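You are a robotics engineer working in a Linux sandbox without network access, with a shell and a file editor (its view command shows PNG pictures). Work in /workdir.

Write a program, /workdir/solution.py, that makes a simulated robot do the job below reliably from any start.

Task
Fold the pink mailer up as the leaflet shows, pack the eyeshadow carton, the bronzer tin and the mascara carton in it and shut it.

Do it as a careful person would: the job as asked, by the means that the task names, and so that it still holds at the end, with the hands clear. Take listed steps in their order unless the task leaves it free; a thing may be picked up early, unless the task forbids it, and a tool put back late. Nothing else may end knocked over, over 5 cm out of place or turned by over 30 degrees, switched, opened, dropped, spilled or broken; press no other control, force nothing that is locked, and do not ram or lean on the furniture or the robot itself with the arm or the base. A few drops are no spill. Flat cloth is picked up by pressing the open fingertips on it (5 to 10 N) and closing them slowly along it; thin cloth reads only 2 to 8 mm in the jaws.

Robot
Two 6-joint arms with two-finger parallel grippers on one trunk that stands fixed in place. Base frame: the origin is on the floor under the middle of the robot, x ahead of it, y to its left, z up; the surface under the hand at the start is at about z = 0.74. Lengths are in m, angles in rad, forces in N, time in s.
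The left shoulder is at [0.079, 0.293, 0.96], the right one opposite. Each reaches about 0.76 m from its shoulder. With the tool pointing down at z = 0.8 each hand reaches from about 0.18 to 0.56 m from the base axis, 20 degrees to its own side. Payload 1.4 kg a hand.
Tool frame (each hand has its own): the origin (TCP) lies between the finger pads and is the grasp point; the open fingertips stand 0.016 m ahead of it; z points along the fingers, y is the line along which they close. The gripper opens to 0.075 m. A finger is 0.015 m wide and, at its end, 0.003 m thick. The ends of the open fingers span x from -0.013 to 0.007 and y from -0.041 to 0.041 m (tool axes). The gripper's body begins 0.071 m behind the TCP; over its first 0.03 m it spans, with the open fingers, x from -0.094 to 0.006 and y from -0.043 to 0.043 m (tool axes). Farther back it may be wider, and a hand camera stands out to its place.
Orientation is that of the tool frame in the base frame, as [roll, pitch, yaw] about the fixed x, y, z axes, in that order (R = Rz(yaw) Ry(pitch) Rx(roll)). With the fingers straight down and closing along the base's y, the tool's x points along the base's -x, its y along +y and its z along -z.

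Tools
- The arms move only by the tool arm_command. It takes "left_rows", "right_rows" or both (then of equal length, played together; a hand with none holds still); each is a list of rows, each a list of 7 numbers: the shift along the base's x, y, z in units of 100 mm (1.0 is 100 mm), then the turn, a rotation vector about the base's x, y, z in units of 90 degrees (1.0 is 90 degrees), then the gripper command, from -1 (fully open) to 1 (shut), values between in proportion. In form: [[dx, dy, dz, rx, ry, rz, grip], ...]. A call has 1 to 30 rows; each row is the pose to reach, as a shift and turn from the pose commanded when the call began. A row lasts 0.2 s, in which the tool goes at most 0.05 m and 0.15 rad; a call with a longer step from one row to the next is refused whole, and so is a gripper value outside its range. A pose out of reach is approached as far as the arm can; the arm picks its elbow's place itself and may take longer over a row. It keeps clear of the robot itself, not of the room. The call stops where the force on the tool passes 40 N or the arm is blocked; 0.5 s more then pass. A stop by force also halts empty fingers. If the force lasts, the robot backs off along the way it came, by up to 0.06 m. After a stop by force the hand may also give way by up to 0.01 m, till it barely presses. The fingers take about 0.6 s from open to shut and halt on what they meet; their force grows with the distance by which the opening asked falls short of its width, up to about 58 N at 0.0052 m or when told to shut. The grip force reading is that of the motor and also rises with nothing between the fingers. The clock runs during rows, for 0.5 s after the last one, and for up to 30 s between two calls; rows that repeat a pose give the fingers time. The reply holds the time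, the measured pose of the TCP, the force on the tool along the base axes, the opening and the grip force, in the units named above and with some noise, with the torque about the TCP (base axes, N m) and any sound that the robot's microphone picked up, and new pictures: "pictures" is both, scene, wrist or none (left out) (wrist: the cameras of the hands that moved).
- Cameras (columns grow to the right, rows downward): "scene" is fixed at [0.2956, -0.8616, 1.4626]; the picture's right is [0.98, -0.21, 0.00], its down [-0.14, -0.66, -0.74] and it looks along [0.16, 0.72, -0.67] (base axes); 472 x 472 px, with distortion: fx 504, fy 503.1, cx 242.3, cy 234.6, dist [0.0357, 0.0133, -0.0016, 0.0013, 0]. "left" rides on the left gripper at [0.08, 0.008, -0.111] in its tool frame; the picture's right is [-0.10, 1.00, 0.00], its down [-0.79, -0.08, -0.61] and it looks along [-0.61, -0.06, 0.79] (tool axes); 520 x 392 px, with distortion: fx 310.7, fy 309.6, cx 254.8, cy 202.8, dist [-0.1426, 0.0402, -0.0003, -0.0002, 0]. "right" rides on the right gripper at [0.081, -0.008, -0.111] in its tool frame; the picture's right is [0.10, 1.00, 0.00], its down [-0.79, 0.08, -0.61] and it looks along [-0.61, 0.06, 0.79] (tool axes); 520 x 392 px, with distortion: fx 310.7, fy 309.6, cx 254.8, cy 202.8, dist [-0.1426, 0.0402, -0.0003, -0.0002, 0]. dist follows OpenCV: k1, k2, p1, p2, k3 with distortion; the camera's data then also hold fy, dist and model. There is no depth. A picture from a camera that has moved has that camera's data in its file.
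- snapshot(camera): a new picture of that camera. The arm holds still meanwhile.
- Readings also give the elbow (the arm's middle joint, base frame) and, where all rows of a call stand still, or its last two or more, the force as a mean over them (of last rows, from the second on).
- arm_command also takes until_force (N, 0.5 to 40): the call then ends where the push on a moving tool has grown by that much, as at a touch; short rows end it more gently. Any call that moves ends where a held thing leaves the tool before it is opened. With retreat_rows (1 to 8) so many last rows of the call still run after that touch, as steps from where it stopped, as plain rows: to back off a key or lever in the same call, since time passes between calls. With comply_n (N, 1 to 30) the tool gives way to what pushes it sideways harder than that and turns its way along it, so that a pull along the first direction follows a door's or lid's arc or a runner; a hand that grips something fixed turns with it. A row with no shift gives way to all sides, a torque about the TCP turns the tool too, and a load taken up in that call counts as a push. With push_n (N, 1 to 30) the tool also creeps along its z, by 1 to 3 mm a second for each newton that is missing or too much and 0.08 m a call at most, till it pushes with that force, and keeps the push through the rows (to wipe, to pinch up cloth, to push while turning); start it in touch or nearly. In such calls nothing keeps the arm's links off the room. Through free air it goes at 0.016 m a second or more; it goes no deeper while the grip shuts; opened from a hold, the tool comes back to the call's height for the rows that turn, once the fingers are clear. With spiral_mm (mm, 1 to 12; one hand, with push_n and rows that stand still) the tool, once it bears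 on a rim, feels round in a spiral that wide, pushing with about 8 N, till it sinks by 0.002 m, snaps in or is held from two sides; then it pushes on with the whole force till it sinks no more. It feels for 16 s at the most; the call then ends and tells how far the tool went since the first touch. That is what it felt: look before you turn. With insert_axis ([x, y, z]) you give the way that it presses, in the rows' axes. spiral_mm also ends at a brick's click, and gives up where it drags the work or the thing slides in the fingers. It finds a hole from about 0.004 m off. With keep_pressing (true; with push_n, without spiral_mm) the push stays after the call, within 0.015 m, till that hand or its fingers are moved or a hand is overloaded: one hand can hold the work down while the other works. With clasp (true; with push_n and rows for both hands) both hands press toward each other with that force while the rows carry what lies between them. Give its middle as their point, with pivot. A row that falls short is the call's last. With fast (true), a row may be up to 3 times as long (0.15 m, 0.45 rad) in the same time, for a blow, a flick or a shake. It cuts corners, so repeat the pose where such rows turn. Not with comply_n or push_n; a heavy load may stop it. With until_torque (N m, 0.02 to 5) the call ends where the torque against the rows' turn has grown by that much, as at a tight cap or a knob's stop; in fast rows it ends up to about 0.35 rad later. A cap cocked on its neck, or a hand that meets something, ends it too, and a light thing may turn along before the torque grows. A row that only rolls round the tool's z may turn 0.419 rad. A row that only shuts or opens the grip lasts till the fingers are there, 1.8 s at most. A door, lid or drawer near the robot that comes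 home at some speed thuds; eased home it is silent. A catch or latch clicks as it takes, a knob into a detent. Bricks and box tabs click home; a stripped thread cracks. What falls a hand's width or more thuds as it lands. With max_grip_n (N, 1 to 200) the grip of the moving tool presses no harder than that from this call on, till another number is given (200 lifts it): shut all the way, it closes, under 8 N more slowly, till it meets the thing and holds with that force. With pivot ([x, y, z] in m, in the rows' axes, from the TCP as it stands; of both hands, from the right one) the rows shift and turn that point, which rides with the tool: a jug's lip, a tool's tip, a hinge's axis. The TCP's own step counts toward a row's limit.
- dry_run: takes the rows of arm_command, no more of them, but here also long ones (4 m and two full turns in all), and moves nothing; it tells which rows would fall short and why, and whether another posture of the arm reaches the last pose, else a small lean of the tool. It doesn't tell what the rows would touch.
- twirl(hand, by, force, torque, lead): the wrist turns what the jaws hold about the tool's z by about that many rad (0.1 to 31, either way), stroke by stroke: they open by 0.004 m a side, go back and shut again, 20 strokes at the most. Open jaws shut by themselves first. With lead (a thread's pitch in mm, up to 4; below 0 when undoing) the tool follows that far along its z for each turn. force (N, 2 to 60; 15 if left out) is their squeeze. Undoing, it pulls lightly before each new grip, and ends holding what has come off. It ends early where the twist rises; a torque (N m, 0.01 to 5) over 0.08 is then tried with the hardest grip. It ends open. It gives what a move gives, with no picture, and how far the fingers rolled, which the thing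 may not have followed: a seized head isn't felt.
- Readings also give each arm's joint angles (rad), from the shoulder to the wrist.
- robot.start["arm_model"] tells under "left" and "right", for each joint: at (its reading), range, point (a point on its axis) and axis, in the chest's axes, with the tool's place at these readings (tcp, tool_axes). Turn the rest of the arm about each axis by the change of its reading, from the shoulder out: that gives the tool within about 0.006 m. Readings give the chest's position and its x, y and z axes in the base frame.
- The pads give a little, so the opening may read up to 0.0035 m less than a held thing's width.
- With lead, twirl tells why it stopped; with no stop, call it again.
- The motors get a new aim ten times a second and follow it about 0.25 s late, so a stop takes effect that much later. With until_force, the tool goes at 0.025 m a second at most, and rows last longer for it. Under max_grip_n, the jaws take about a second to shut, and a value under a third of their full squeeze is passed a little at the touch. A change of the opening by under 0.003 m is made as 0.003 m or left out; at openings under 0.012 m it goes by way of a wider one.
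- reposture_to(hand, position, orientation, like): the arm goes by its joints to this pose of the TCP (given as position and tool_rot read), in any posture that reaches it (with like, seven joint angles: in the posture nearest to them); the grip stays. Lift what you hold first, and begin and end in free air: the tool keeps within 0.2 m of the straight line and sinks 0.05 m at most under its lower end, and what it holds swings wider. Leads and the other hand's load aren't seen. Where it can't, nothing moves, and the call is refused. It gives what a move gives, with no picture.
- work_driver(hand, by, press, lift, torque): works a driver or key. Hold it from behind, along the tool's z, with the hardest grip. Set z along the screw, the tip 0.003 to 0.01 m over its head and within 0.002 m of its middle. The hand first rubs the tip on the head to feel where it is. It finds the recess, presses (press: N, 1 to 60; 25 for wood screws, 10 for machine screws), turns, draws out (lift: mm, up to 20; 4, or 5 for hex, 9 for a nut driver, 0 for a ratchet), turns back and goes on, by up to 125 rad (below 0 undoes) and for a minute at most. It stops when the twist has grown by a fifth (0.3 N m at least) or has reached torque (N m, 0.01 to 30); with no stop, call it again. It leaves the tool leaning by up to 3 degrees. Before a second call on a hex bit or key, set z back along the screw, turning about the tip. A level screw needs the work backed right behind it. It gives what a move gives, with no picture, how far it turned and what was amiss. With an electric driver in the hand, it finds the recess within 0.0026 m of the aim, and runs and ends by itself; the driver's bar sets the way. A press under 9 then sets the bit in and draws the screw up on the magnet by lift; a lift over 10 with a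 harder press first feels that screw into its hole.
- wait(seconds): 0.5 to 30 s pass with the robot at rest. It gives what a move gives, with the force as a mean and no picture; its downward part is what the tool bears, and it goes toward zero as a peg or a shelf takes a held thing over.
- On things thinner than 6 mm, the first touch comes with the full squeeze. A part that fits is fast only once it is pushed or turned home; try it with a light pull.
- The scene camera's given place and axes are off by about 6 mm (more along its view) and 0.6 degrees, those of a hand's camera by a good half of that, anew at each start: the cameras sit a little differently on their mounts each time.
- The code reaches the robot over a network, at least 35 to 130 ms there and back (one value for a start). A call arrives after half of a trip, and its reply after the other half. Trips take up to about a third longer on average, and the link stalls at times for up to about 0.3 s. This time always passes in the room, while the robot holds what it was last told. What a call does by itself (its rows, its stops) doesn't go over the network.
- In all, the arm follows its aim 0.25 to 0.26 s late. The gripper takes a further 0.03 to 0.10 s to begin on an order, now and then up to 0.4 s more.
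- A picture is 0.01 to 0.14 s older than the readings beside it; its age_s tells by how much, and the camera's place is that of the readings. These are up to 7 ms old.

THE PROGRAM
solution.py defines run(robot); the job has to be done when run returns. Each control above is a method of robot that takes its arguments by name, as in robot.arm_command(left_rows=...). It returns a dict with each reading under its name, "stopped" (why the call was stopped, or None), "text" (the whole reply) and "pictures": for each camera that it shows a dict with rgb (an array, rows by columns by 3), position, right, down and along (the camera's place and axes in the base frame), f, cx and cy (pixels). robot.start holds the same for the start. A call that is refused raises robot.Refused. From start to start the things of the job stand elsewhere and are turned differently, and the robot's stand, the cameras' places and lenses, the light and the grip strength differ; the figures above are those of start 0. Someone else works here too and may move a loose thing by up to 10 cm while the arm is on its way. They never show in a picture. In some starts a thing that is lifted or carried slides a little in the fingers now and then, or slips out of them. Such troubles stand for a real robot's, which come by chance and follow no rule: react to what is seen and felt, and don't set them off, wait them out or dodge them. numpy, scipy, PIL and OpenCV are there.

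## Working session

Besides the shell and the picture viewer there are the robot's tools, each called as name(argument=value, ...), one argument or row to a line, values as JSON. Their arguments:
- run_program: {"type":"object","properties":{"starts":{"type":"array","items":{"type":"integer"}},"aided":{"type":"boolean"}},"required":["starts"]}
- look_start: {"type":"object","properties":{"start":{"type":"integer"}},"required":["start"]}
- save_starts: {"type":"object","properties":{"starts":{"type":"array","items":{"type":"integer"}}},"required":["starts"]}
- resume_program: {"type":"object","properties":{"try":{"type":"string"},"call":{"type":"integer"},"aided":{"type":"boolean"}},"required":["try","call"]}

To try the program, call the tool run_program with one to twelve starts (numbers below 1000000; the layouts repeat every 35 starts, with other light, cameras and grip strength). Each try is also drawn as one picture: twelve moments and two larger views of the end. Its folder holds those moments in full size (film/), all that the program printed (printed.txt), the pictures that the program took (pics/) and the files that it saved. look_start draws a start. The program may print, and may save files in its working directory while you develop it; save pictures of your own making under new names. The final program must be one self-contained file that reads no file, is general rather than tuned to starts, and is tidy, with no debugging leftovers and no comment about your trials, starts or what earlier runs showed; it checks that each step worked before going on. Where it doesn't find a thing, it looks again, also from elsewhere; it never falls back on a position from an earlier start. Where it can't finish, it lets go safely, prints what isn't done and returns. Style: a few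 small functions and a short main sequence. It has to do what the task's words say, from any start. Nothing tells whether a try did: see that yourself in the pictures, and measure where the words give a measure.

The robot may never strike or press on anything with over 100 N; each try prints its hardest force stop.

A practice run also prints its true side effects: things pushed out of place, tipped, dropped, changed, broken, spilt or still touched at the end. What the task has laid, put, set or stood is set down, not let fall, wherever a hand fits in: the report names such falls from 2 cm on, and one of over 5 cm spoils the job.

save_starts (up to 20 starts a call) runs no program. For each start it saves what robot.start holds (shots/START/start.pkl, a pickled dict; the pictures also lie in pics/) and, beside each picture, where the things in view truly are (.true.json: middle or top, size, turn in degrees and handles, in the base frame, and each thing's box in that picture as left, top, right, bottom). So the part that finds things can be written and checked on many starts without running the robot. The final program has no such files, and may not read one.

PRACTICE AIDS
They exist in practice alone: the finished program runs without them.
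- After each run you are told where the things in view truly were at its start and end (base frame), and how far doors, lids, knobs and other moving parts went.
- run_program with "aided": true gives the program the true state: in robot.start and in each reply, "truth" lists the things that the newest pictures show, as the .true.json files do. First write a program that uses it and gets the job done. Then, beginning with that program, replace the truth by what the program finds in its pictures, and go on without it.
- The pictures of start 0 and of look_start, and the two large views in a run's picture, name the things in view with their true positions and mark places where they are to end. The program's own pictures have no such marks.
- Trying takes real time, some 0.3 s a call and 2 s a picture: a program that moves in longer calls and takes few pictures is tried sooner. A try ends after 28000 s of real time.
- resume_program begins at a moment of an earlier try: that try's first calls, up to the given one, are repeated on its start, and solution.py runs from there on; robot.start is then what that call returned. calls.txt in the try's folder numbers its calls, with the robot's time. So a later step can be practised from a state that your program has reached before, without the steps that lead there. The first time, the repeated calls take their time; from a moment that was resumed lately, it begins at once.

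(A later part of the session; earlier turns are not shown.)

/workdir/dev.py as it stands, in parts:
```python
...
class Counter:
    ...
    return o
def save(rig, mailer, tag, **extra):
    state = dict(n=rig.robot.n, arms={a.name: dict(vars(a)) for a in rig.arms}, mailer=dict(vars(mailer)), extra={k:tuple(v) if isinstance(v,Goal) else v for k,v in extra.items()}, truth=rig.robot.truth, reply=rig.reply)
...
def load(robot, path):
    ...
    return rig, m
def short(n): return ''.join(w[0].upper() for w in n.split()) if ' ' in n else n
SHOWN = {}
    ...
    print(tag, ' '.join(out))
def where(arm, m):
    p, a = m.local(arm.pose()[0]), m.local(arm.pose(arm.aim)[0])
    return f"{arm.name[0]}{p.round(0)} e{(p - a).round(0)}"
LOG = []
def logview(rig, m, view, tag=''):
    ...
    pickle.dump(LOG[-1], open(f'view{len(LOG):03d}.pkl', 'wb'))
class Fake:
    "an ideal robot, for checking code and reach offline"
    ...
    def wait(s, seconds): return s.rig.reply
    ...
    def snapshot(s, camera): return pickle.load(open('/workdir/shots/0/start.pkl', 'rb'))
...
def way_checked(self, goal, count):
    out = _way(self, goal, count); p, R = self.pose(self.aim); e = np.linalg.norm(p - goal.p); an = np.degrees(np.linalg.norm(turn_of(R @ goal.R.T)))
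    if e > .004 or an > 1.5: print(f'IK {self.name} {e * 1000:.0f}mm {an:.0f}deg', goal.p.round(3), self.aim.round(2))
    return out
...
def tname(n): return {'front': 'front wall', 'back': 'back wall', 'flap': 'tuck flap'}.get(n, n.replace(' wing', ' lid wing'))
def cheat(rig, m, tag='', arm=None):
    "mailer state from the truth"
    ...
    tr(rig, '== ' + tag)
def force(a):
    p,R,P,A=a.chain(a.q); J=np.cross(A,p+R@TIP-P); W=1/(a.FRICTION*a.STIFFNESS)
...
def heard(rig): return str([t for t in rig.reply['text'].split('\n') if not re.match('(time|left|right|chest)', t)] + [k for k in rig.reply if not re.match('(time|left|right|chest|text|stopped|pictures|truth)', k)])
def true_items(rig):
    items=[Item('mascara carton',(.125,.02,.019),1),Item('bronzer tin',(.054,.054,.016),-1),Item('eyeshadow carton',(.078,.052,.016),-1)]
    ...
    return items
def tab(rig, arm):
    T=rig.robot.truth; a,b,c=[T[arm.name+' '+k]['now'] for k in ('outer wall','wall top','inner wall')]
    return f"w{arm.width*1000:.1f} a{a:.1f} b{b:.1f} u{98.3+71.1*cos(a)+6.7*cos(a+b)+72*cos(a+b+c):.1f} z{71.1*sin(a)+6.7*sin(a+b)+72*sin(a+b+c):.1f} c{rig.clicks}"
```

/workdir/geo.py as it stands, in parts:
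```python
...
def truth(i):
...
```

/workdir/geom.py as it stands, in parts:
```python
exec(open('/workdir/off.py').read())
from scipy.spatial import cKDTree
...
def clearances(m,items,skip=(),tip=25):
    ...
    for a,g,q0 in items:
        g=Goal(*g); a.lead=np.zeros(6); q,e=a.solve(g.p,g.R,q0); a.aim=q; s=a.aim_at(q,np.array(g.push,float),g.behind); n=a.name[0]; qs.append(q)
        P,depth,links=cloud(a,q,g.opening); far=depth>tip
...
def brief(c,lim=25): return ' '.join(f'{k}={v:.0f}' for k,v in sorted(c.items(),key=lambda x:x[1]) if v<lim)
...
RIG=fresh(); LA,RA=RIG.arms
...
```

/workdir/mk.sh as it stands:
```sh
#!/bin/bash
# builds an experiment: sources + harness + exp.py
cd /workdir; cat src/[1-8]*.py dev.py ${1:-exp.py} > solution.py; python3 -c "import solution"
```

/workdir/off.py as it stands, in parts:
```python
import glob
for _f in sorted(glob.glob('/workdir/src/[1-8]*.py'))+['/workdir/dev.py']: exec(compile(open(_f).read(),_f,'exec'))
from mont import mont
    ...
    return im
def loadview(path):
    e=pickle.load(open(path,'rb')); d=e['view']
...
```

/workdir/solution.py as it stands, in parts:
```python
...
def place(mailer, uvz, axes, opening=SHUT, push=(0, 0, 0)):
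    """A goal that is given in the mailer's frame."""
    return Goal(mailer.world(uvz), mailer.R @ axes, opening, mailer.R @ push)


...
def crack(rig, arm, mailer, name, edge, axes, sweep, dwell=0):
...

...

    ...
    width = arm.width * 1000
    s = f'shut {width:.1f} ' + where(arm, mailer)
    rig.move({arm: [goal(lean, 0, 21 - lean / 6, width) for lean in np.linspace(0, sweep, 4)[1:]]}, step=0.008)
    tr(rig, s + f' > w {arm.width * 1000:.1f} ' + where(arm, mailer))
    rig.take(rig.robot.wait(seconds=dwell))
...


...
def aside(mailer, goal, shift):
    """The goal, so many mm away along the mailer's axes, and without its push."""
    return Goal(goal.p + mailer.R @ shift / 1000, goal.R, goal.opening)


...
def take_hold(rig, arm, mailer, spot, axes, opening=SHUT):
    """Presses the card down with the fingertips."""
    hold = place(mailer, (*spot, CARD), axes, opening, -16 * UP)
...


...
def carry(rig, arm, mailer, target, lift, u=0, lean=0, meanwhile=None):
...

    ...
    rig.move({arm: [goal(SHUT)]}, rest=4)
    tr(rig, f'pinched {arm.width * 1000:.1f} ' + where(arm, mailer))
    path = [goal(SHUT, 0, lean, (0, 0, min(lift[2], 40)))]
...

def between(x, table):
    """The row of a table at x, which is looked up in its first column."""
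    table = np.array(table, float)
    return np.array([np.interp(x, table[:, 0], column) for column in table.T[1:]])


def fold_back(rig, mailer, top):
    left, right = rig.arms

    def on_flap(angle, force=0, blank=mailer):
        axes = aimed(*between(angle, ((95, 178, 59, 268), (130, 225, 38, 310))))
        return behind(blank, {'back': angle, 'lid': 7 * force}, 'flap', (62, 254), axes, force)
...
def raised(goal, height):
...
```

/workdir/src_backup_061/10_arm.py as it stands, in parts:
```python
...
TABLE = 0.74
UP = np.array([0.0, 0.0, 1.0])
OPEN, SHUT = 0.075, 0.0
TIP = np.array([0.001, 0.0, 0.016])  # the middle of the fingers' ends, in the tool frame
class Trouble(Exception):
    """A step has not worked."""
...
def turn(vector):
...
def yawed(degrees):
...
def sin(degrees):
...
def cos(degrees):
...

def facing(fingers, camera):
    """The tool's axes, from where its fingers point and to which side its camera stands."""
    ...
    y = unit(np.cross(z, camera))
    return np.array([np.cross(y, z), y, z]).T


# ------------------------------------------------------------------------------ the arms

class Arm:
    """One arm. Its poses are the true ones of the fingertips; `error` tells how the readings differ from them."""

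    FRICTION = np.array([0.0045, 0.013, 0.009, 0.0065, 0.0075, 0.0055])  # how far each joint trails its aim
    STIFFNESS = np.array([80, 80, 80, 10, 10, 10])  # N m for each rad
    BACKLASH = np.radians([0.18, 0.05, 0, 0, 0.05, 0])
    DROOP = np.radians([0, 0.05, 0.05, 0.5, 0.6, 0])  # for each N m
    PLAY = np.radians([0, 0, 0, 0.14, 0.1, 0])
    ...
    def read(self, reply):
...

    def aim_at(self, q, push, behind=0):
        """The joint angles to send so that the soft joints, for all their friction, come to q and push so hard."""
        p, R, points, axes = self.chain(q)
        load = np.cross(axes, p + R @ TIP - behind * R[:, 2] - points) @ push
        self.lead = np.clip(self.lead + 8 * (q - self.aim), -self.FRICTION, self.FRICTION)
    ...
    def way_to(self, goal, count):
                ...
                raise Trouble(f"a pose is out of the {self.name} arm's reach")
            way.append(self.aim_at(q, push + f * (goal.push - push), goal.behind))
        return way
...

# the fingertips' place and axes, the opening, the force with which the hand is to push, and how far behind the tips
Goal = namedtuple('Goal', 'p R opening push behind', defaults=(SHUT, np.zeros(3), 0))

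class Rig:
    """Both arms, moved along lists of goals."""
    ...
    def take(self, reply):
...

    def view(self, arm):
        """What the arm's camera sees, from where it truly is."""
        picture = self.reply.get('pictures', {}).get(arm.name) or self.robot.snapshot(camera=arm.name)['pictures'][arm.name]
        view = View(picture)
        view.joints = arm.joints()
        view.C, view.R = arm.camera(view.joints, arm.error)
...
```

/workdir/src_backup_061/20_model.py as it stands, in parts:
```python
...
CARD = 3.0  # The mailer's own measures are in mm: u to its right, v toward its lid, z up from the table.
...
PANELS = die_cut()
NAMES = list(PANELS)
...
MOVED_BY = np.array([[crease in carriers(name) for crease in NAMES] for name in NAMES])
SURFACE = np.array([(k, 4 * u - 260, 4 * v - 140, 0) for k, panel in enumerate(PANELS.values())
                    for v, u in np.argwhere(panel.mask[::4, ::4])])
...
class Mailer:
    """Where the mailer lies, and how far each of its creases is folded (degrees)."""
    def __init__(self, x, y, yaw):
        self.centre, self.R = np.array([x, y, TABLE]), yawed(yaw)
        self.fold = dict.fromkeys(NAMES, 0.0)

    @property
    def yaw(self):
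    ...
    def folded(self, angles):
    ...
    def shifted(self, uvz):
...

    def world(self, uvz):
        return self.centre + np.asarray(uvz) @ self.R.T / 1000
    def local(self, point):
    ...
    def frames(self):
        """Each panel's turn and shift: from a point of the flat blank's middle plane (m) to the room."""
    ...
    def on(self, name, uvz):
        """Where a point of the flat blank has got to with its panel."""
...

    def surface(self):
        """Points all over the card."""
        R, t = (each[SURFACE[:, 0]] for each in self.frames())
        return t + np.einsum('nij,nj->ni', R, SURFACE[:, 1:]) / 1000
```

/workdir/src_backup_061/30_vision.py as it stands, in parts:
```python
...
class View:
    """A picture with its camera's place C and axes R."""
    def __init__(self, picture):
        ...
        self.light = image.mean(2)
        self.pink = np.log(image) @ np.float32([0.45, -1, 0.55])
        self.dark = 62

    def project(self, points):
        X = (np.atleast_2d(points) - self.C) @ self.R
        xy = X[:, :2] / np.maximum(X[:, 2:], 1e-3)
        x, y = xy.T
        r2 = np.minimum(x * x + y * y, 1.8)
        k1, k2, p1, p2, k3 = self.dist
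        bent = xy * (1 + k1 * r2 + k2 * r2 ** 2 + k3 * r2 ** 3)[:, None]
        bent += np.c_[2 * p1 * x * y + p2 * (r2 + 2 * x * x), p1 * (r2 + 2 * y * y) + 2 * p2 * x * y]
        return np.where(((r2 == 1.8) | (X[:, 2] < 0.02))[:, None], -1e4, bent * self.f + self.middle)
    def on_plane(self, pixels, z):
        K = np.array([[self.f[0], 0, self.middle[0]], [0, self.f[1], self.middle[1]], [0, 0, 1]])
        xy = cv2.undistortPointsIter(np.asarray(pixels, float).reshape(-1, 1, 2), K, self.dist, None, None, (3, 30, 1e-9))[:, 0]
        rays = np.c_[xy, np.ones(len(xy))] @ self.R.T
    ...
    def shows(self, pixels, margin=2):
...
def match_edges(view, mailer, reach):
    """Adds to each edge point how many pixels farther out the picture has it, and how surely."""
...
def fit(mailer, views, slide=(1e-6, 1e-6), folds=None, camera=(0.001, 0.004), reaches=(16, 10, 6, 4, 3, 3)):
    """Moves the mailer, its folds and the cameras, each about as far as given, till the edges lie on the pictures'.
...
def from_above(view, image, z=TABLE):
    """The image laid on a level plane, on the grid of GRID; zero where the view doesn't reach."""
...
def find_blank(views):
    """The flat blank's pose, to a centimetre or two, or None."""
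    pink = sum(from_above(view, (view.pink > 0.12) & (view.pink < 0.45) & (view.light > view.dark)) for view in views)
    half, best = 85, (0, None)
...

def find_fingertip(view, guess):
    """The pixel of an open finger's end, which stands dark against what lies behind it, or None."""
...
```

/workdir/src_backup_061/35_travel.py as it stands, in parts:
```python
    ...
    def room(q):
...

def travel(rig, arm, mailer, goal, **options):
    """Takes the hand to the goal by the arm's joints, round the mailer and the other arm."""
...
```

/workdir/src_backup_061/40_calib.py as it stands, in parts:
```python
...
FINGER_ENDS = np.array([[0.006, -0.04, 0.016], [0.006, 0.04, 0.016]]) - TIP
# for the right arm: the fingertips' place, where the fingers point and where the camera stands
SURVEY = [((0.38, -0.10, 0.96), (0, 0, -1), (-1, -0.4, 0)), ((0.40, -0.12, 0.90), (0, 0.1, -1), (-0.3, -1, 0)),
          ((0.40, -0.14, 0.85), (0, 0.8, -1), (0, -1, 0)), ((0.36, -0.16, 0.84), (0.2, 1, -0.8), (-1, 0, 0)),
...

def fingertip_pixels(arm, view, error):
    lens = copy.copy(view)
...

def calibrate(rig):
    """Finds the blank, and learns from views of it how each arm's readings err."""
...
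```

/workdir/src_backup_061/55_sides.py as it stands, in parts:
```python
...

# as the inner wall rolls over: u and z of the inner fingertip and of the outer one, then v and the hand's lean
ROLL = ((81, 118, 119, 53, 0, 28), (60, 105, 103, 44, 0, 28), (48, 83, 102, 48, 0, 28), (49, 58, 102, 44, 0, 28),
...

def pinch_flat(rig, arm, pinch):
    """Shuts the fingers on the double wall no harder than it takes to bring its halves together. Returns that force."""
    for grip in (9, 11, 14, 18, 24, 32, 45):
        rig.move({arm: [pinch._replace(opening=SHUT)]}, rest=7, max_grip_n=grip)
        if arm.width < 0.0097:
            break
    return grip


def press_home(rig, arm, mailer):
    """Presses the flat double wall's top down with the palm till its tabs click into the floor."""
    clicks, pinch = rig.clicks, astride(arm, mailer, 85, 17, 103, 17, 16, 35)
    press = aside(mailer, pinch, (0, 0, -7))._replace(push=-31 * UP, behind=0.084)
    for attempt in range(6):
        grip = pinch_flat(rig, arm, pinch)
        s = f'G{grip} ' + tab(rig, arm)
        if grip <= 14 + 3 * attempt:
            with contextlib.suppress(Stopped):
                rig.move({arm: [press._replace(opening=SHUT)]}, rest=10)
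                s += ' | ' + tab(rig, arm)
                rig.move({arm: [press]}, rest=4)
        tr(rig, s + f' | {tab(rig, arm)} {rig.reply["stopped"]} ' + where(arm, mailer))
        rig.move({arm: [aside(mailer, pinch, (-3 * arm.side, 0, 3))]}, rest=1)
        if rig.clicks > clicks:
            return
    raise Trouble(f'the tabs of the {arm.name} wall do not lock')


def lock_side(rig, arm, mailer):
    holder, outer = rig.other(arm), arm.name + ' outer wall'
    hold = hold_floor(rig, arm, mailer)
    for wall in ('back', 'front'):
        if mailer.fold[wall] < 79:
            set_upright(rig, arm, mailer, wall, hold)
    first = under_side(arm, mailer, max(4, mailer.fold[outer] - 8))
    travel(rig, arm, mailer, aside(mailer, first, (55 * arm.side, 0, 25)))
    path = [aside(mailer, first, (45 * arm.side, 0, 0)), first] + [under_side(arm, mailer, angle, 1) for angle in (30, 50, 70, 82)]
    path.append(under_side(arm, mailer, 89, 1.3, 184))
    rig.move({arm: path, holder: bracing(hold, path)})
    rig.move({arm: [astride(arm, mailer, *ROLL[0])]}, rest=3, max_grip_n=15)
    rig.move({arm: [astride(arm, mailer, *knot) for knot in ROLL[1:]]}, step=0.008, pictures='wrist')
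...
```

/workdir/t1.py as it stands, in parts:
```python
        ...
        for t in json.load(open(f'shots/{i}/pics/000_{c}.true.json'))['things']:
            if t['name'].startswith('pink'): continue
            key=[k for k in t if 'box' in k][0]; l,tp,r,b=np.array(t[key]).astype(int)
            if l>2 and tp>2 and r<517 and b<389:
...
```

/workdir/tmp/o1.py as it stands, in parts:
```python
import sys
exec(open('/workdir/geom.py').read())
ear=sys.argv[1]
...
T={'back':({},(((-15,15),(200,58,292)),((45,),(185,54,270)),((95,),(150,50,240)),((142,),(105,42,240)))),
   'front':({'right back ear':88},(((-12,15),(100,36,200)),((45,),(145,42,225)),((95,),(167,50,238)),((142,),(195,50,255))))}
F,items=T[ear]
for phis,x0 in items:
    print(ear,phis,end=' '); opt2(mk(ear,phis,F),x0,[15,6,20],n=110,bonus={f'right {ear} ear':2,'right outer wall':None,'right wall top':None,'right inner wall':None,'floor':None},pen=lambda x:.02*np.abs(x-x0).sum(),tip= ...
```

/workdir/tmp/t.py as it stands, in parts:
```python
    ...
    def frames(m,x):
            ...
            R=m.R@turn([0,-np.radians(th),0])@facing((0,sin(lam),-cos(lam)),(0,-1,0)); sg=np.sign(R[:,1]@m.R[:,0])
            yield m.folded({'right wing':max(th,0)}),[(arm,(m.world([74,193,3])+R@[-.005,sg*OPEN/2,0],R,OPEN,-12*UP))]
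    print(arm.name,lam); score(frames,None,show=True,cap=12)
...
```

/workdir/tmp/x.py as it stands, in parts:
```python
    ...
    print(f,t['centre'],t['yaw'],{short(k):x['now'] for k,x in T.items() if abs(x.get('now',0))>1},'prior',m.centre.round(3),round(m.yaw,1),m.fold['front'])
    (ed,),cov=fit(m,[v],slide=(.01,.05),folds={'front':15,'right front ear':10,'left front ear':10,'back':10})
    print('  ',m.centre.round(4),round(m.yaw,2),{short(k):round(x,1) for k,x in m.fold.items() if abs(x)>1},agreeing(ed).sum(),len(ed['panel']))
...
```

View /workdir/tmp/a.png

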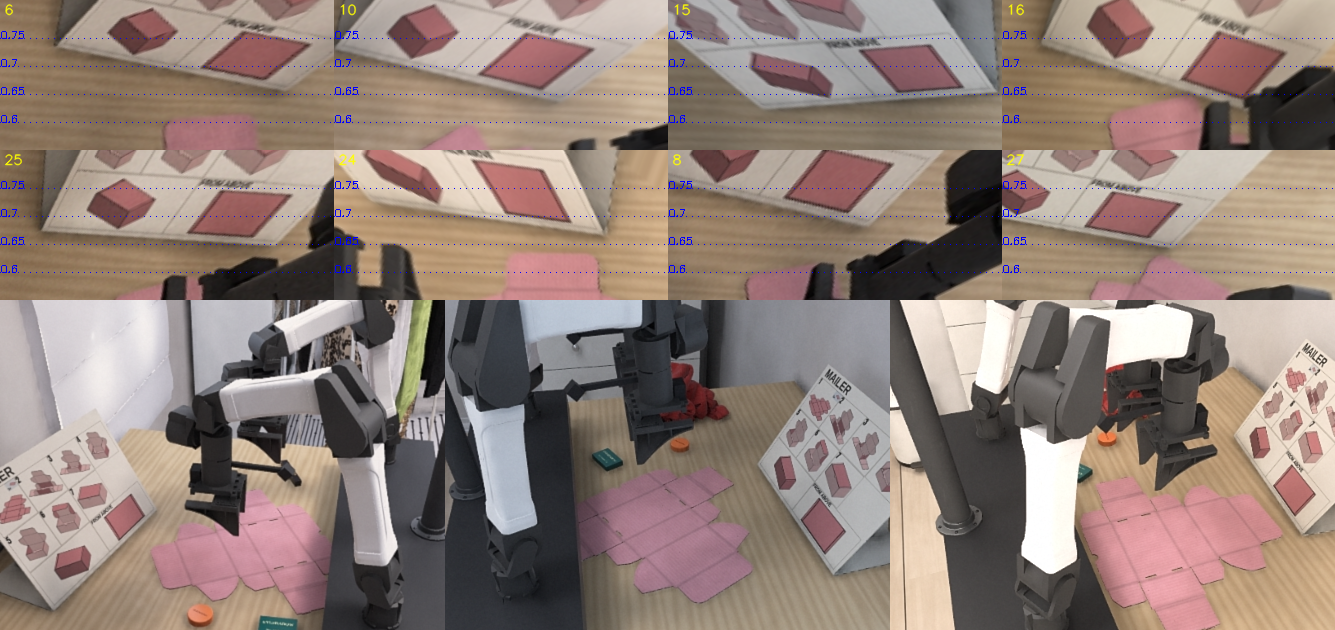

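```bash
cd /workdir; python3 -c "
import json
print([t for t in json.load(open('shots/3/pics/000_left.true.json'))['things'] if not t['name'].startswith('pink')])"; sed -i "s/key=\[k for k in t if 'box' in k\]\[0\]/key=[k for k in t if isinstance(t[k],list) and len(t[k])==4][0]/" t1.py; python3 t1.py
```

```text
[{'name': 'eyeshadow carton', 'centre': [0.272, 0.34, 0.748], 'size': [0.078, 0.052, 0.016], 'yaw': 72.0, 'tilt': 0, 'foot_top_z': [0.74, 0.756]}, {'name': 'bronzer tin', 'centre': [0.422, 0.288, 0.748], 'size': [0.054, 0.054, 0.016], 'yaw': -6.0, 'tilt': 0, 'foot_top_z': [0.74, 0.756], 'box': [268, 86, 322, 140]}, {'name': 'mascara carton', 'centre': [0.43, -0.327, 0.749], 'size': [0.125, 0.02, 0.019], 'yaw': 34.0, 'tilt': 0, 'foot_top_z': [0.74, 0.759]}]Traceback (most recent call last):
  File "/workdir/t1.py", line 12, in <module>
    key=[k for k in t if isinstance(t[k],list) and len(t[k])==4][0]; l,tp,r,b=np.array(t[key]).astype(int)
        ~~~~~~~~~~~~~~~~~~~~~~~~~~~~~~~~~~~~~~~~~~~~~~~~~~~~~~~~^^^
IndexError: list index out of range
```

```bash
cd /workdir; sed -i "s/if t\['name'\].startswith('pink'): continue/if t['name'].startswith('pink') or 'box' not in t: continue/" t1.py; python3 t1.py
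```

```text
table 70
[[  0.02   0.09   0.14   0.19   0.28]
 [  0.08   0.13   0.22   0.27   0.33]
 [118.22 127.22 144.3  162.   178.24]]
eyeshadow carton 25
[[-0.83 -0.72 -0.58 -0.46 -0.39]
 [ 0.01  0.02  0.07  0.13  0.15]
 [58.76 65.99 78.45 85.28 88.35]]
bronzer tin 43
[[  0.03   0.55   0.6    0.65   0.69]
 [ -0.02   0.44   0.5    0.56   0.6 ]
 [ 38.9  106.77 126.82 143.27 162.6 ]]
mascara carton 13
[[  0.04   0.04   0.14   0.17   0.23]
 [  0.06   0.09   0.17   0.22   0.25]
 [ 40.59  54.8   74.94  99.77 118.63]]
```

View /workdir/tmp/a.png

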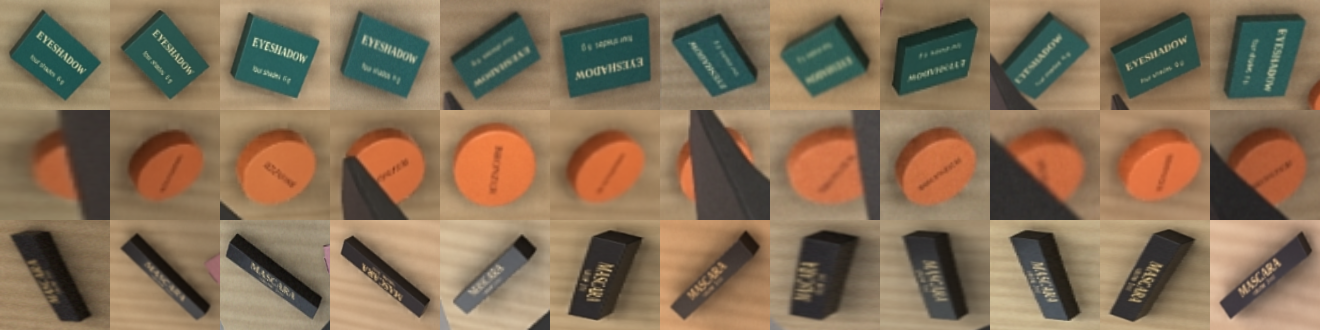

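```bash
cd /workdir; python3 - <<'EOF'
def sub(path, pairs):
    s=open(path).read()
    for a,b in pairs:
        assert a in s,(path,a)
        s=s.replace(a,b)
    open(path,'w').write(s)
sub('src/10_arm.py',[
("def aim_at(self, q, push, behind=0):","def aim_at(self, q, push, at=(0, 0, 0)):"),
("p + R @ TIP - behind * R[:, 2] - points","p + R @ (TIP + at) - points"),
("goal.behind))","goal.at))"),
("and how far behind the tips\nGoal = namedtuple('Goal', 'p R opening push behind', defaults=(SHUT, np.zeros(3), 0))",
 "and where, from between the tips\nGoal = namedtuple('Goal', 'p R opening push at', defaults=(SHUT, np.zeros(3), np.zeros(3)))\n\n\ndef raised(goal, height):\n    return goal._replace(p=goal.p + height * UP)"),
("""        picture = self.reply.get('pictures', {}).get(arm.name) or self.robot.snapshot(camera=arm.name)['pictures'][arm.name]
        view = View(picture)
""","""        view = View(self.robot.snapshot(camera=arm.name)['pictures'][arm.name])
"""),
("    def view(self, arm):","""    def wait(self, seconds):
        self.take(self.robot.wait(seconds=seconds))

    def view(self, arm):"""),
("def facing(","""def between(x, table):
    \"\"\"The row of a table at x, which is looked up in its first column.\"\"\"
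    table = np.array(table, float)
    return np.array([np.interp(x, table[:, 0], column) for column in table.T[1:]])


def wrapped(degrees, period=360):
    return (degrees + period / 2) % period - period / 2


def facing("""),
("""    return np.array([np.cross(y, z), y, z]).T
""","""    return np.array([np.cross(y, z), y, z]).T


def aimed(azimuth, tilt, camera):
    \"\"\"Axes with the fingers tilted from straight down toward one azimuth, and the camera toward another.\"\"\"
    return turn(np.radians(tilt) * np.array([sin(azimuth), -cos(azimuth), 0])) @ facing(-UP, (cos(camera), sin(camera), 0))


def leaned(axes, degrees):
    \"\"\"The axes, turned about the line of closing so that the fingers' flare stays behind the tips.\"\"\"
    return axes @ turn([0, -np.radians(degrees), 0])
"""),
])
sub('src/20_model.py',[
("        self.fold = dict.fromkeys(NAMES, 0.0)\n","        self.fold = dict.fromkeys(NAMES, 0.0)\n        self.loose = set()  # the creases that may give a little at any time\n"),
("    def world(self, uvz):","""    def laid(self, x, y, yaw):
        other = copy.deepcopy(self)
        other.centre, other.R = np.array([x, y, TABLE]), yawed(yaw)
        return other

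    def world(self, uvz):"""),
("SURFACE = ","CORNERS = np.array([(k, u, v) for k, panel in enumerate(PANELS.values()) for u, v in panel.outline])\nSURFACE = "),
("""    def surface(self):
        \"\"\"Points all over the card.\"\"\"
        R, t = (each[SURFACE[:, 0]] for each in self.frames())
        return t + np.einsum('nij,nj->ni', R, SURFACE[:, 1:]) / 1000""",
"""    def surface(self, points=SURFACE):
        \"\"\"Points all over the card, or those given by panel, u and v.\"\"\"
        R, t = (each[points[:, 0].astype(int)] for each in self.frames())
        return t + np.einsum('nij,nj->ni', R[:, :, :2], points[:, 1:]) / 1000"""),
("SURFACE = np.array([(k, 4 * u - 260, 4 * v - 140, 0)","SURFACE = np.array([(k, 4 * u - 260, 4 * v - 140)"),
])
sub('src/30_vision.py',[
("""        self.pink = np.log(image) @ np.float32([0.45, -1, 0.55])
        self.dark = 62
""","""        self.pink = np.log(image) @ np.float32([0.45, -1, 0.55])
        self.red, self.yellow = np.log(image[..., 0] / image[..., 1]), np.log(image[..., 1] / image[..., 2])
        self.dark = 62
        self.card = (self.pink > 0.12) & (self.pink < 0.5) & (self.light > self.dark)
        self.K = np.array([[self.f[0], 0, self.middle[0]], [0, self.f[1], self.middle[1]], [0, 0, 1]])

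    def of_table(self, image):
        \"\"\"The value that the image has on the bare table.\"\"\"
        wood = (self.light > self.dark) & (np.abs(self.pink) < 0.08) & (self.red + self.yellow > 0.1)
        return np.median(image[wood] if wood.any() else image)
"""),
("""        K = np.array([[self.f[0], 0, self.middle[0]], [0, self.f[1], self.middle[1]], [0, 0, 1]])
        xy = cv2.undistortPointsIter(np.asarray(pixels, float).reshape(-1, 1, 2), K,""","""        xy = cv2.undistortPointsIter(np.asarray(pixels, float).reshape(-1, 1, 2), self.K,"""),
("from_above(view, (view.pink > 0.12) & (view.pink < 0.45) & (view.light > view.dark))","from_above(view, view.card)"),
("def find_fingertip(",'''def find_leaflet(views):
    """How far ahead the foot of the leaflet's stand is, which is white where the table is brown."""
    white = lit = 0
    for view in views:
        warmth, bright = view.red + view.yellow, view.light > 0.6 * view.of_table(view.light)
        white = white + from_above(view, bright & (warmth < view.of_table(warmth) - 0.13) & (view.pink < 0.08))
        lit = lit + from_above(view, bright)
    x, y = np.moveaxis(GRID, -1, 0)
    stand = cv2.morphologyEx(((white > 0.6 * lit) & (lit > 0.5) & (x > 0.55) & (np.abs(y + 0.05) < 0.17)).astype(np.uint8),
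                             cv2.MORPH_OPEN, np.ones((3, 3), np.uint8))
    return x[stand > 0].min(initial=0.95)


def find_fingertip('''),
])
open('src/32_track.py','w').write('''

# ------------------------------------------------------------------------------ following the mailer

COARSE = np.array([[100.0, 0, 100], [0, 100, 76], [0, 0, 1]])  # a small camera without distortion


def votes_of(view):
    """A small picture that is 1 on card, -1 on other things and 0 where a hand or a shadow hides what is there."""
    votes = (2 * view.card - 1).astype(np.float32) * (view.light > view.dark)
    where = cv2.initUndistortRectifyMap(view.K, view.dist, None, COARSE, (200, 152), cv2.CV_32FC1)
    return cv2.remap(cv2.blur(votes, (3, 3)), *where, cv2.INTER_LINEAR)


def unexplained(mailer, views, votes):
    """How many pixels of the small pictures speak against the mailer's silhouette."""
    corners, wrong = mailer.surface(CORNERS), 0
    for view, vote in zip(views, votes):
        seen = (corners - view.C) @ view.R @ COARSE.T
        pixels = np.round(16 * seen[:, :2] / np.maximum(seen[:, 2:], 0.03)).astype(np.int32)
        shape = np.zeros(vote.shape, np.uint8)
        for outline in np.split(pixels, np.flatnonzero(np.diff(CORNERS[:, 0])) + 1):
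            cv2.fillPoly(shape, [outline], 1, shift=4)
        wrong += np.maximum(vote, 0).sum() - vote[shape > 0].sum()
    return wrong


def slid_to_fit(mailer, cost):
    """The mailer, slid and turned on the table till the cost is least."""
    pose, least = np.r_[mailer.centre[:2], mailer.yaw], cost(mailer)
    for size in (24, 10, 4, 2):
        for _ in range(12):
            steps = size * np.array([(x, y, t) for x in (-1, 0, 1) for y in (-1, 0, 1) for t in (-1, 0, 1)]) * (0.001, 0.001, 0.35)
            costs = [cost(mailer.laid(*(pose + step))) for step in steps]
            if min(costs) >= least - 3:
                break
            pose, least = pose + steps[np.argmin(costs)], min(costs)
    return mailer.laid(*pose)


def edge_support(mailer, views, crease='floor'):
    """How well the pictures bear out the edges that this crease moves."""
    support = 0
    for view in views:
        edges = match_edges(view, mailer, 4)
        moved = MOVED_BY[edges['panel'], NAMES.index(crease)] | (crease == 'floor')
        support += ((edges['weight'] * np.exp(-(edges['offset'] / 2) ** 2) - 0.2) * moved).sum()
    return support


def track(mailer, views, creases=()):
    """Brings the mailer into line with the views. The creases named are sought over their whole range."""
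    votes = [votes_of(view) for view in views]

    def cost(trial):
        return unexplained(trial, views, votes)

    def sought(trial, edges):
        for name in creases:
            trials = [trial.folded({name: angle}) for angle in np.arange(-24, 125, 4)]
            trial = min(trials, key=lambda each: cost(each) - (edges and edges * edge_support(each, views, name)))
        return trial

    def refined(trial):
        lenses = [copy.copy(view) for view in views]
        fit(trial, lenses, (0.01, 0.05), {name: 6 if name in creases else 3 for name in trial.loose}, reaches=(10, 7, 5, 3, 3))
        return trial, lenses

    mailer.loose.update(creases)
    rough = slid_to_fit(sought(slid_to_fit(sought(mailer, 0), cost), 0), cost)
    found = [refined(sought(refined(trial)[0], 3)) for trial in (rough, copy.deepcopy(mailer))]
    best = max(found, key=lambda each: edge_support(*each) - cost(each[0]) / 12)[0]
    mailer.centre, mailer.R, mailer.fold = best.centre, best.R, best.fold
''')
sub('src/35_travel.py',[("def travel(rig, arm, mailer, goal, **options):","def travel(rig, arm, mailer, goal, **options):")])
s=open('src/35_travel.py').read()
s+='''

def mirrored(arm, place, azimuth, tilt, camera):
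    """The goal of an open hand that is written for the right arm, in the base frame, for this arm."""
    return Goal(np.multiply(place, (1, arm.side, 1)), aimed(arm.side * azimuth, tilt, arm.side * camera), OPEN)


LOOKOUT = ((0.315, -0.205, 0.912), 58, 21, 210)


def park(rig, mailer, *arms):
    """Takes the hands to where they see the whole mailer and are out of each other's way."""
    for arm in arms or rig.arms:
        goal = mirrored(arm, *LOOKOUT)
        if np.linalg.norm(arm.pose()[0] - goal.p) > 0.01:
            travel(rig, arm, mailer, goal, rest=1)


def look(rig, mailer, creases=(), arms=()):
    """Finds out how the mailer lies now, and how it is folded."""
    park(rig, mailer, *arms)
    views = [rig.view(arm) for arm in arms or rig.arms]
    log_look(rig, mailer, views, creases)
    track(mailer, views, creases)
    report(rig, mailer)


def withdraw(rig):
    """Takes the hands out of whatever they were doing, the one that holds the mailer down last."""
    for arm in sorted(rig.arms, key=lambda arm: -arm.push[2]):
        p, R = arm.pose()
        opening = min(OPEN, arm.width + 0.02) if arm.width > arm.opening + 0.001 else arm.opening
        for back in (0, 0.03, 0.06, 0.09):
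            arm.aim, arm.push, arm.load = arm.q, np.zeros(3), 0
            with contextlib.suppress(Trouble):
                rig.move({arm: [Goal(p + back * (0.3 * UP - R[:, 2]), R, opening)]}, rest=1)
'''
open('src/35_travel.py','w').write(s)

s=open('src/40_calib.py').read()
a=s.index("# for the right arm: the fingertips' place"); b=s.index("def fingertip_pixels")
import numpy as np, cv2
def unit(v): v=np.array(v,float); return v/np.linalg.norm(v)
SURVEY = [((0.38, -0.10, 0.96), (0, 0, -1), (-1, -0.4, 0)), ((0.40, -0.12, 0.90), (0, 0.1, -1), (-0.3, -1, 0)),
          ((0.40, -0.14, 0.85), (0, 0.8, -1), (0, -1, 0)), ((0.36, -0.16, 0.84), (0.2, 1, -0.8), (-1, 0, 0)),
          ((0.36, 0.00, 0.87), (0, 0, -1), (-1, 0.7, 0)), ((0.44, 0.02, 0.85), (0.5, 0.2, -1), (-1, 0, 0)),
          ((0.48, -0.06, 0.87), (0.1, 0.3, -1), (0.5, -1, 0)), ((0.34, -0.06, 0.86), (0, 0.4, -1), (0.3, -1, 0)),
          ((0.46, -0.08, 0.84), (0.4, 0.9, -0.8), (0.3, -0.5, -1)), ((0.32, -0.18, 0.87), (0, 0, -1), (-0.8, -1, 0))]
rows=[]
for p,f,c in SURVEY:
    z=unit(f); y=unit(np.cross(z,c)); x=np.cross(y,z); az=np.degrees(np.arctan2(z[1],z[0])); t=np.degrees(np.arccos(-z[2]))
    T=cv2.Rodrigues(np.radians(t)*np.array([np.sin(np.radians(az)),-np.cos(np.radians(az)),0]))[0]; x0=T.T@x
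    rows.append(f"(({p[0]:.2f}, {p[1]:.2f}, {p[2]:.2f}), {az:.0f}, {t:.0f}, {np.degrees(np.arctan2(x0[1],x0[0]))%360:.0f})")
txt="SURVEY = ["+", ".join(["LOOKOUT"]+rows[:2])+",\n          "+", ".join(rows[2:5])+",\n          "+", ".join(rows[5:8])+",\n          "+", ".join(rows[8:]+["LOOKOUT"])+"]\n\n\n"
s=s[:a]+txt+s[b:]
a=s.index("def calibrate(rig):")
s=s[:a]+'''def survey(rig, mailer):
    """Looks at the flat blank from many sides and learns the arms' errors. Returns the sightings that agree."""
    sightings = []
    for arm in rig.arms:
        for pose in SURVEY:
            travel(rig, arm, mailer, mirrored(arm, *pose), rest=1)
            found = sighting(arm, rig.view(arm), mailer)
            sightings += [found] if found else []
            if found and sum(s['arm'] is arm for s in sightings) <= 4:
                learn_errors(rig, mailer, sightings)
    misfit = learn_errors(rig, mailer, sightings) if sightings else []
    tr(rig, f'misfit {np.round(misfit).astype(int)}')
    return [s for s, each in zip(sightings, misfit) if each < 7]


def calibrate(rig):
    """Finds the blank, and learns from views of it how each arm's readings err. Also returns how far off the leaflet is."""
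    for _ in range(3):
        park(rig, Mailer(0.4, 0, -90))
        scene = View(rig.robot.snapshot(camera='scene')['pictures']['scene'])
        mailer = find_blank([rig.view(rig.left), rig.view(rig.right), scene, scene])
        sightings = survey(rig, mailer) if mailer else []
        if all(sum(s['arm'] is arm for s in sightings) >= 7 for arm in rig.arms):
            log_survey(rig, mailer, sightings)
            return mailer, find_leaflet([s['view'] for s in sightings])
    raise Trouble('the flat mailer is not found')
'''
open('src/40_calib.py','w').write(s)
print(txt)
EOF
cat > src/50_fold.py <<'EOF'


# ------------------------------------------------------------------------------ handling the mailer

HOME = (0.378, 0, -90)  # where both hands reach round the mailer best: x, y and its turn
WIDE = (0.418, 0, -90)  # where a hand that leans over a side wall stays clear of the robot


def sided(arm, azimuth, tilt, camera):
    """`aimed` in the mailer's frame (0 is u, 90 is v), as written for the right arm, for this arm."""
    return aimed(90 + arm.side * (azimuth - 90), tilt, 90 + arm.side * (camera - 90))


def place(mailer, uvz, axes, opening=SHUT, push=(0, 0, 0)):
    """A goal that is given in the mailer's frame."""
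    return Goal(mailer.world(uvz), mailer.R @ axes, opening, mailer.R @ push)


def behind(mailer, folds, name, spot, axes, force=0, gap=0):
    """The goal of a fingertip that pushes on a panel's outer face while the creases are folded so."""
    R, t = (each[NAMES.index(name)] for each in mailer.folded(folds).frames())
    return Goal(t + R @ np.r_[spot, -3 - gap] / 1000, mailer.R @ axes, SHUT, force * R[:, 2])


def aside(mailer, goal, shift):
    """The goal, so many mm away along the mailer's axes, and without its push."""
    return Goal(goal.p + mailer.R @ shift / 1000, goal.R, goal.opening)


def push_along(rig, arm, path, hold, **options):
    """One hand goes along its path while the other one holds the mailer against it."""
    braced = [hold._replace(push=hold.push - 0.5 * goal.push * (1, 1, 0)) for goal in path]
    rig.move({arm: path, rig.other(arm): braced}, **options)


def take_hold(rig, arm, mailer, spot, axes, opening=SHUT):
    """Presses the card down with the fingertips."""
    hold = place(mailer, (*spot, CARD), axes, opening, -16 * UP)
    travel(rig, arm, mailer, aside(mailer, hold, -110 * axes[:, 2]), max_grip_n=30)
    rig.move({arm: [aside(mailer, hold, -10 * axes[:, 2]), aside(mailer, hold, (0, 0, 0)), hold]})
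    return hold


def let_go(rig, arm, hold):
    rig.move({arm: [Goal(*hold[:3]), Goal(hold.p - 0.11 * hold.R[:, 2], hold.R, hold.opening)]})


def drag_way(mailer, spot, foot):
    """The flat blank's poses on its way to the spot, short of the leaflet's foot."""
    start = np.r_[mailer.centre[:2], spot[2] + wrapped(mailer.yaw - spot[2])]
    way = [mailer.laid(*pose) for pose in np.linspace(start, spot, 7)]
    for each in way[1:-1]:
        each.centre[0] -= max(0, each.surface(CORNERS)[:, 0].max() + 0.012 - foot)
    return way


def drag(rig, mailer, spot, foot):
    """Slides the flat blank toward the spot, under one fingertip of each hand."""
    way = [each for each in drag_way(mailer, spot, foot) if abs(wrapped(each.yaw - mailer.yaw)) < 50]
    paths = {}
    for arm in rig.arms:
        where = np.array([0, 40, CARD]) + way[len(way) // 2].R.T @ (0, -88 * arm.side, 0)
        axes = aimed(60 * arm.side, 20, 235 * arm.side)
        down = Goal(mailer.world(where), axes)
        travel(rig, arm, mailer, raised(down, 0.05), max_grip_n=30)
        paths[arm] = [down] + [Goal(each.world(where), axes, SHUT, -6 * UP) for each in way]
        paths[arm] += [Goal(paths[arm][-1].p + height * UP, axes) for height in (0, 0.05)]
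    mailer.centre, mailer.R = way[-1].centre, way[-1].R
    rig.move(paths, step=0.012)


def carry(rig, arm, mailer, spot, lift=(0, 0, 6), u=0, lean=0, meanwhile=None):
    """Lifts the mailer by its front wall and sets it down at the spot. Meanwhile the other hand may go a way under it."""
    def goal(opening, back=0, lean=0, lift=(0, 0, 0)):
        angle = mailer.fold['front'] - lean
        p = mailer.folded({'front': angle}).on('front', (u, -102 - back, 0))
        return Goal(p + mailer.R @ lift / 1000, mailer.R @ aimed(90, 90 - angle, 90 - 90 * arm.side), opening)

    travel(rig, arm, mailer, goal(0.045, 70), max_grip_n=30)
    rig.move({arm: [goal(0.045)]})
    rig.move({arm: [goal(SHUT)]}, rest=4)
    tr(rig, f'pinched {arm.width * 1000:.1f} ' + where(arm, mailer))
    path = [goal(SHUT, 0, lean, (0, 0, min(lift[2], 40)))]
    mailer.centre, mailer.R = np.r_[spot[:2], TABLE], yawed(spot[2])
    rig.move({arm: path + [goal(SHUT, 0, lean, lift)]})
    if meanwhile:
        travel(rig, rig.other(arm), mailer.shifted(lift), meanwhile[0])
        rig.move({rig.other(arm): meanwhile[1:]})
    rig.move({arm: [goal(SHUT, 0, 3, (0, 0, 1)), goal(SHUT, 0, mailer.fold['front'] - 93, (0, 0, -1))]})
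    mailer.fold['front'] = 88
    rig.move({arm: [goal(0.045)]}, rest=2)
    rig.move({arm: [goal(0.045, 60)]})


def lies_at(mailer, spot):
    return np.linalg.norm(mailer.centre[:2] - spot[:2]) < 0.013 and abs(wrapped(mailer.yaw - spot[2])) < 5


def persist(rig, mailer, step, done, creases=(), spot=None, foot=1):
    """Brings the mailer to the spot, and repeats a step there till a look shows that it has worked."""
    failure = 'it has not worked in several tries'
    for _ in range(7):
        if done():
            return
        try:
            if spot is None or lies_at(mailer, spot):
                step()
            elif mailer.fold['front'] < 60:
                drag(rig, mailer, spot, foot)
            else:
                carry(rig, rig.left, mailer, spot, (0, 0, 15), lean=6)
        except Trouble as trouble:
            failure = trouble
            tr(rig, f'TROUBLE {trouble}')
            withdraw(rig)
        look(rig, mailer, creases)
    if not done():
        raise Trouble(failure)


# ------------------------------------------------------------------------------ the front and back walls

def flat_spot(foot):
    """Where the flat blank is worked on: as near to HOME as the leaflet lets it lie."""
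    return np.clip(foot - 0.32, 0.315, HOME[0]), 0, -110


def crack_front(rig, arm, mailer):
    """Starts the front wall's crease: one fingertip holds the floor down while the other one lifts the wall's edge."""
    heel = np.array([35 * arm.side, 16.5 - 70.7 * cos(mailer.fold['front']), CARD])

    def goal(lean, up=0, press=0, width=None, short=0):
        axes = turn([-np.radians(lean), 0, 0]) @ sided(arm, 0, 0, 0)
        across = (width or 75) / 2 * np.array([0, -cos(lean), sin(lean)])
        goal = place(mailer, heel + across + (0, -short, up), axes, SHUT if width else OPEN, -press * UP)
        return goal._replace(at=-axes.T @ across / 1000)

    travel(rig, arm, mailer, goal(-6, 80, short=7), max_grip_n=9)
    rig.move({arm: [goal(-6, 15, short=7)]})
    rig.move({arm: [goal(-6, 5, 2, short=7), goal(-6, 5, 2, short=-3), goal(-2.5, 0, 4, short=-3), goal(-2.5, 0, 20, short=-3)]}, step=0.005)
    s = 'down ' + where(arm, mailer)
    rig.move({arm: [goal(-2.5, 0, 20, 75, -3)]}, rest=6)
    width = arm.width * 1000
    s += f' shut {width:.1f} ' + where(arm, mailer)
    rig.move({arm: [goal(lean, 0, 20 - lean / 10, width, -3) for lean in (0, 12, 24, 35)]}, step=0.008)
    tr(rig, s + f' > w {arm.width * 1000:.1f} ' + where(arm, mailer))
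    rig.wait(7)
    rig.move({arm: [goal(17, 0, 14, width), goal(17, 0, 6)]}, rest=2)
    rig.move({arm: [goal(11, 8), goal(0, 70)]})
    mailer.fold['front'] += 15


def fold_front(rig, arm, mailer):
    """Pushes the front wall up and well over, so that it springs back to upright."""
    def goal(angle, force=0):
        v, lean, gap = between(angle, ((20, -120, 6, 25), (75, -108, 25, 0), (150, -108, 15, 0)))
        axes = facing((-0.45 * arm.side, sin(lean), -cos(lean)), (arm.side, 0, 0))
        goal = behind(mailer, {'front': angle}, 'front', (55 * arm.side, v), axes, force, gap)
        goal.p[2] = max(goal.p[2], TABLE + 0.005)
        return goal

    start = mailer.fold['front']
    hold = take_hold(rig, rig.other(arm), mailer, (-60 * arm.side, 30), sided(arm, 0, 22, -115))
    travel(rig, arm, mailer, aside(mailer, goal(start), (0, -10, 90)), max_grip_n=30)
    rig.move({arm: [aside(mailer, goal(start), (0, -10, 0)), goal(start)]})
    path = [goal(max(angle, start))._replace(push=mailer.R @ (0, 4, 1)) for angle in (0, 35, 50)]
    push_along(rig, arm, path + [goal(angle, 3.5) for angle in (70, 90, 110, 130)] + [goal(140, 4), goal(152, 12)], hold)
    tr(rig, 'front ' + where(arm, mailer))
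    rig.wait(10)
    path = [goal(angle) for angle in (130, 110, 90, 72)]
    push_along(rig, arm, path + [aside(mailer, path[-1], (0, -10, 90))], hold)
    mailer.fold['front'] = 86
    let_go(rig, rig.other(arm), hold)


def raise_front(rig, mailer, foot):
    def step():
        (crack_front if mailer.fold['front'] < 23 else fold_front)(rig, rig.left, mailer)

    mailer.loose |= {'left front ear', 'right front ear'}
    persist(rig, mailer, step, lambda: mailer.fold['front'] > 68, ['front'], flat_spot(foot), foot)


def on_flap(mailer, angle, force=0):
    axes = aimed(*between(angle, ((95, 178, 59, 268), (130, 225, 38, 310))))
    return behind(mailer, {'back': angle, 'lid': 7 * force}, 'flap', (62, 254), axes, force)


def start_back(rig, mailer, spot):
    """The left hand lifts the blank, so that the right one gets under its far end and can start the back wall's crease."""
    left, right = rig.arms
    first = on_flap(mailer.laid(*spot), 1.5)
    under = [aside(mailer.laid(*spot), first, shift) for shift in ((60, 0, 70), (50, 0, 0), (0, 0, 0))]
    carry(rig, left, mailer, spot, (0, 16, 125), meanwhile=under)
    look(rig, mailer, arms=[left])
    hold = take_hold(rig, left, mailer, (-5, -16), aimed(49, 23, 256))
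    push_along(rig, right, [on_flap(mailer, angle, 1.4) for angle in (10, 25, 40, 55, 68, 80)]
               + [on_flap(mailer, angle) for angle in (60, 40, 25)], hold)
    mailer.fold['back'] = 38
    rig.move({right: [aside(mailer, on_flap(mailer, 25), (70, 0, 20))]})
    let_go(rig, left, hold)


def fold_back(rig, mailer):
    """Swings the lid over the floor, and presses the back wall down so far that it springs back to upright."""
    def on_wall(angle, force=0, v=113):
        axes = aimed(*between(angle, ((85, 216, 66, 296), (110, 233, 45, 297), (132, 243, 32, 297))))
        return behind(mailer, {'back': angle}, 'back', (62, v), axes)._replace(push=mailer.R @ (0, -0.27 * force, -force))

    left, right = rig.arms
    start = mailer.fold['back']
    hold = take_hold(rig, left, mailer, (-210, 0), aimed(0, 0, -90), 0.055)
    first = on_flap(mailer, start - 10)
    travel(rig, right, mailer, aside(mailer, first, (70, 0, 20)), max_grip_n=30)
    push_along(rig, right, [first] + [on_flap(mailer, angle, 1.1) for angle in (50, 70, 90, 105, 120, 132) if angle > start], hold)
    rig.move({right: [on_wall(136, 1.5, 190), on_wall(135, 2.5, 135), on_wall(135, 4)]})
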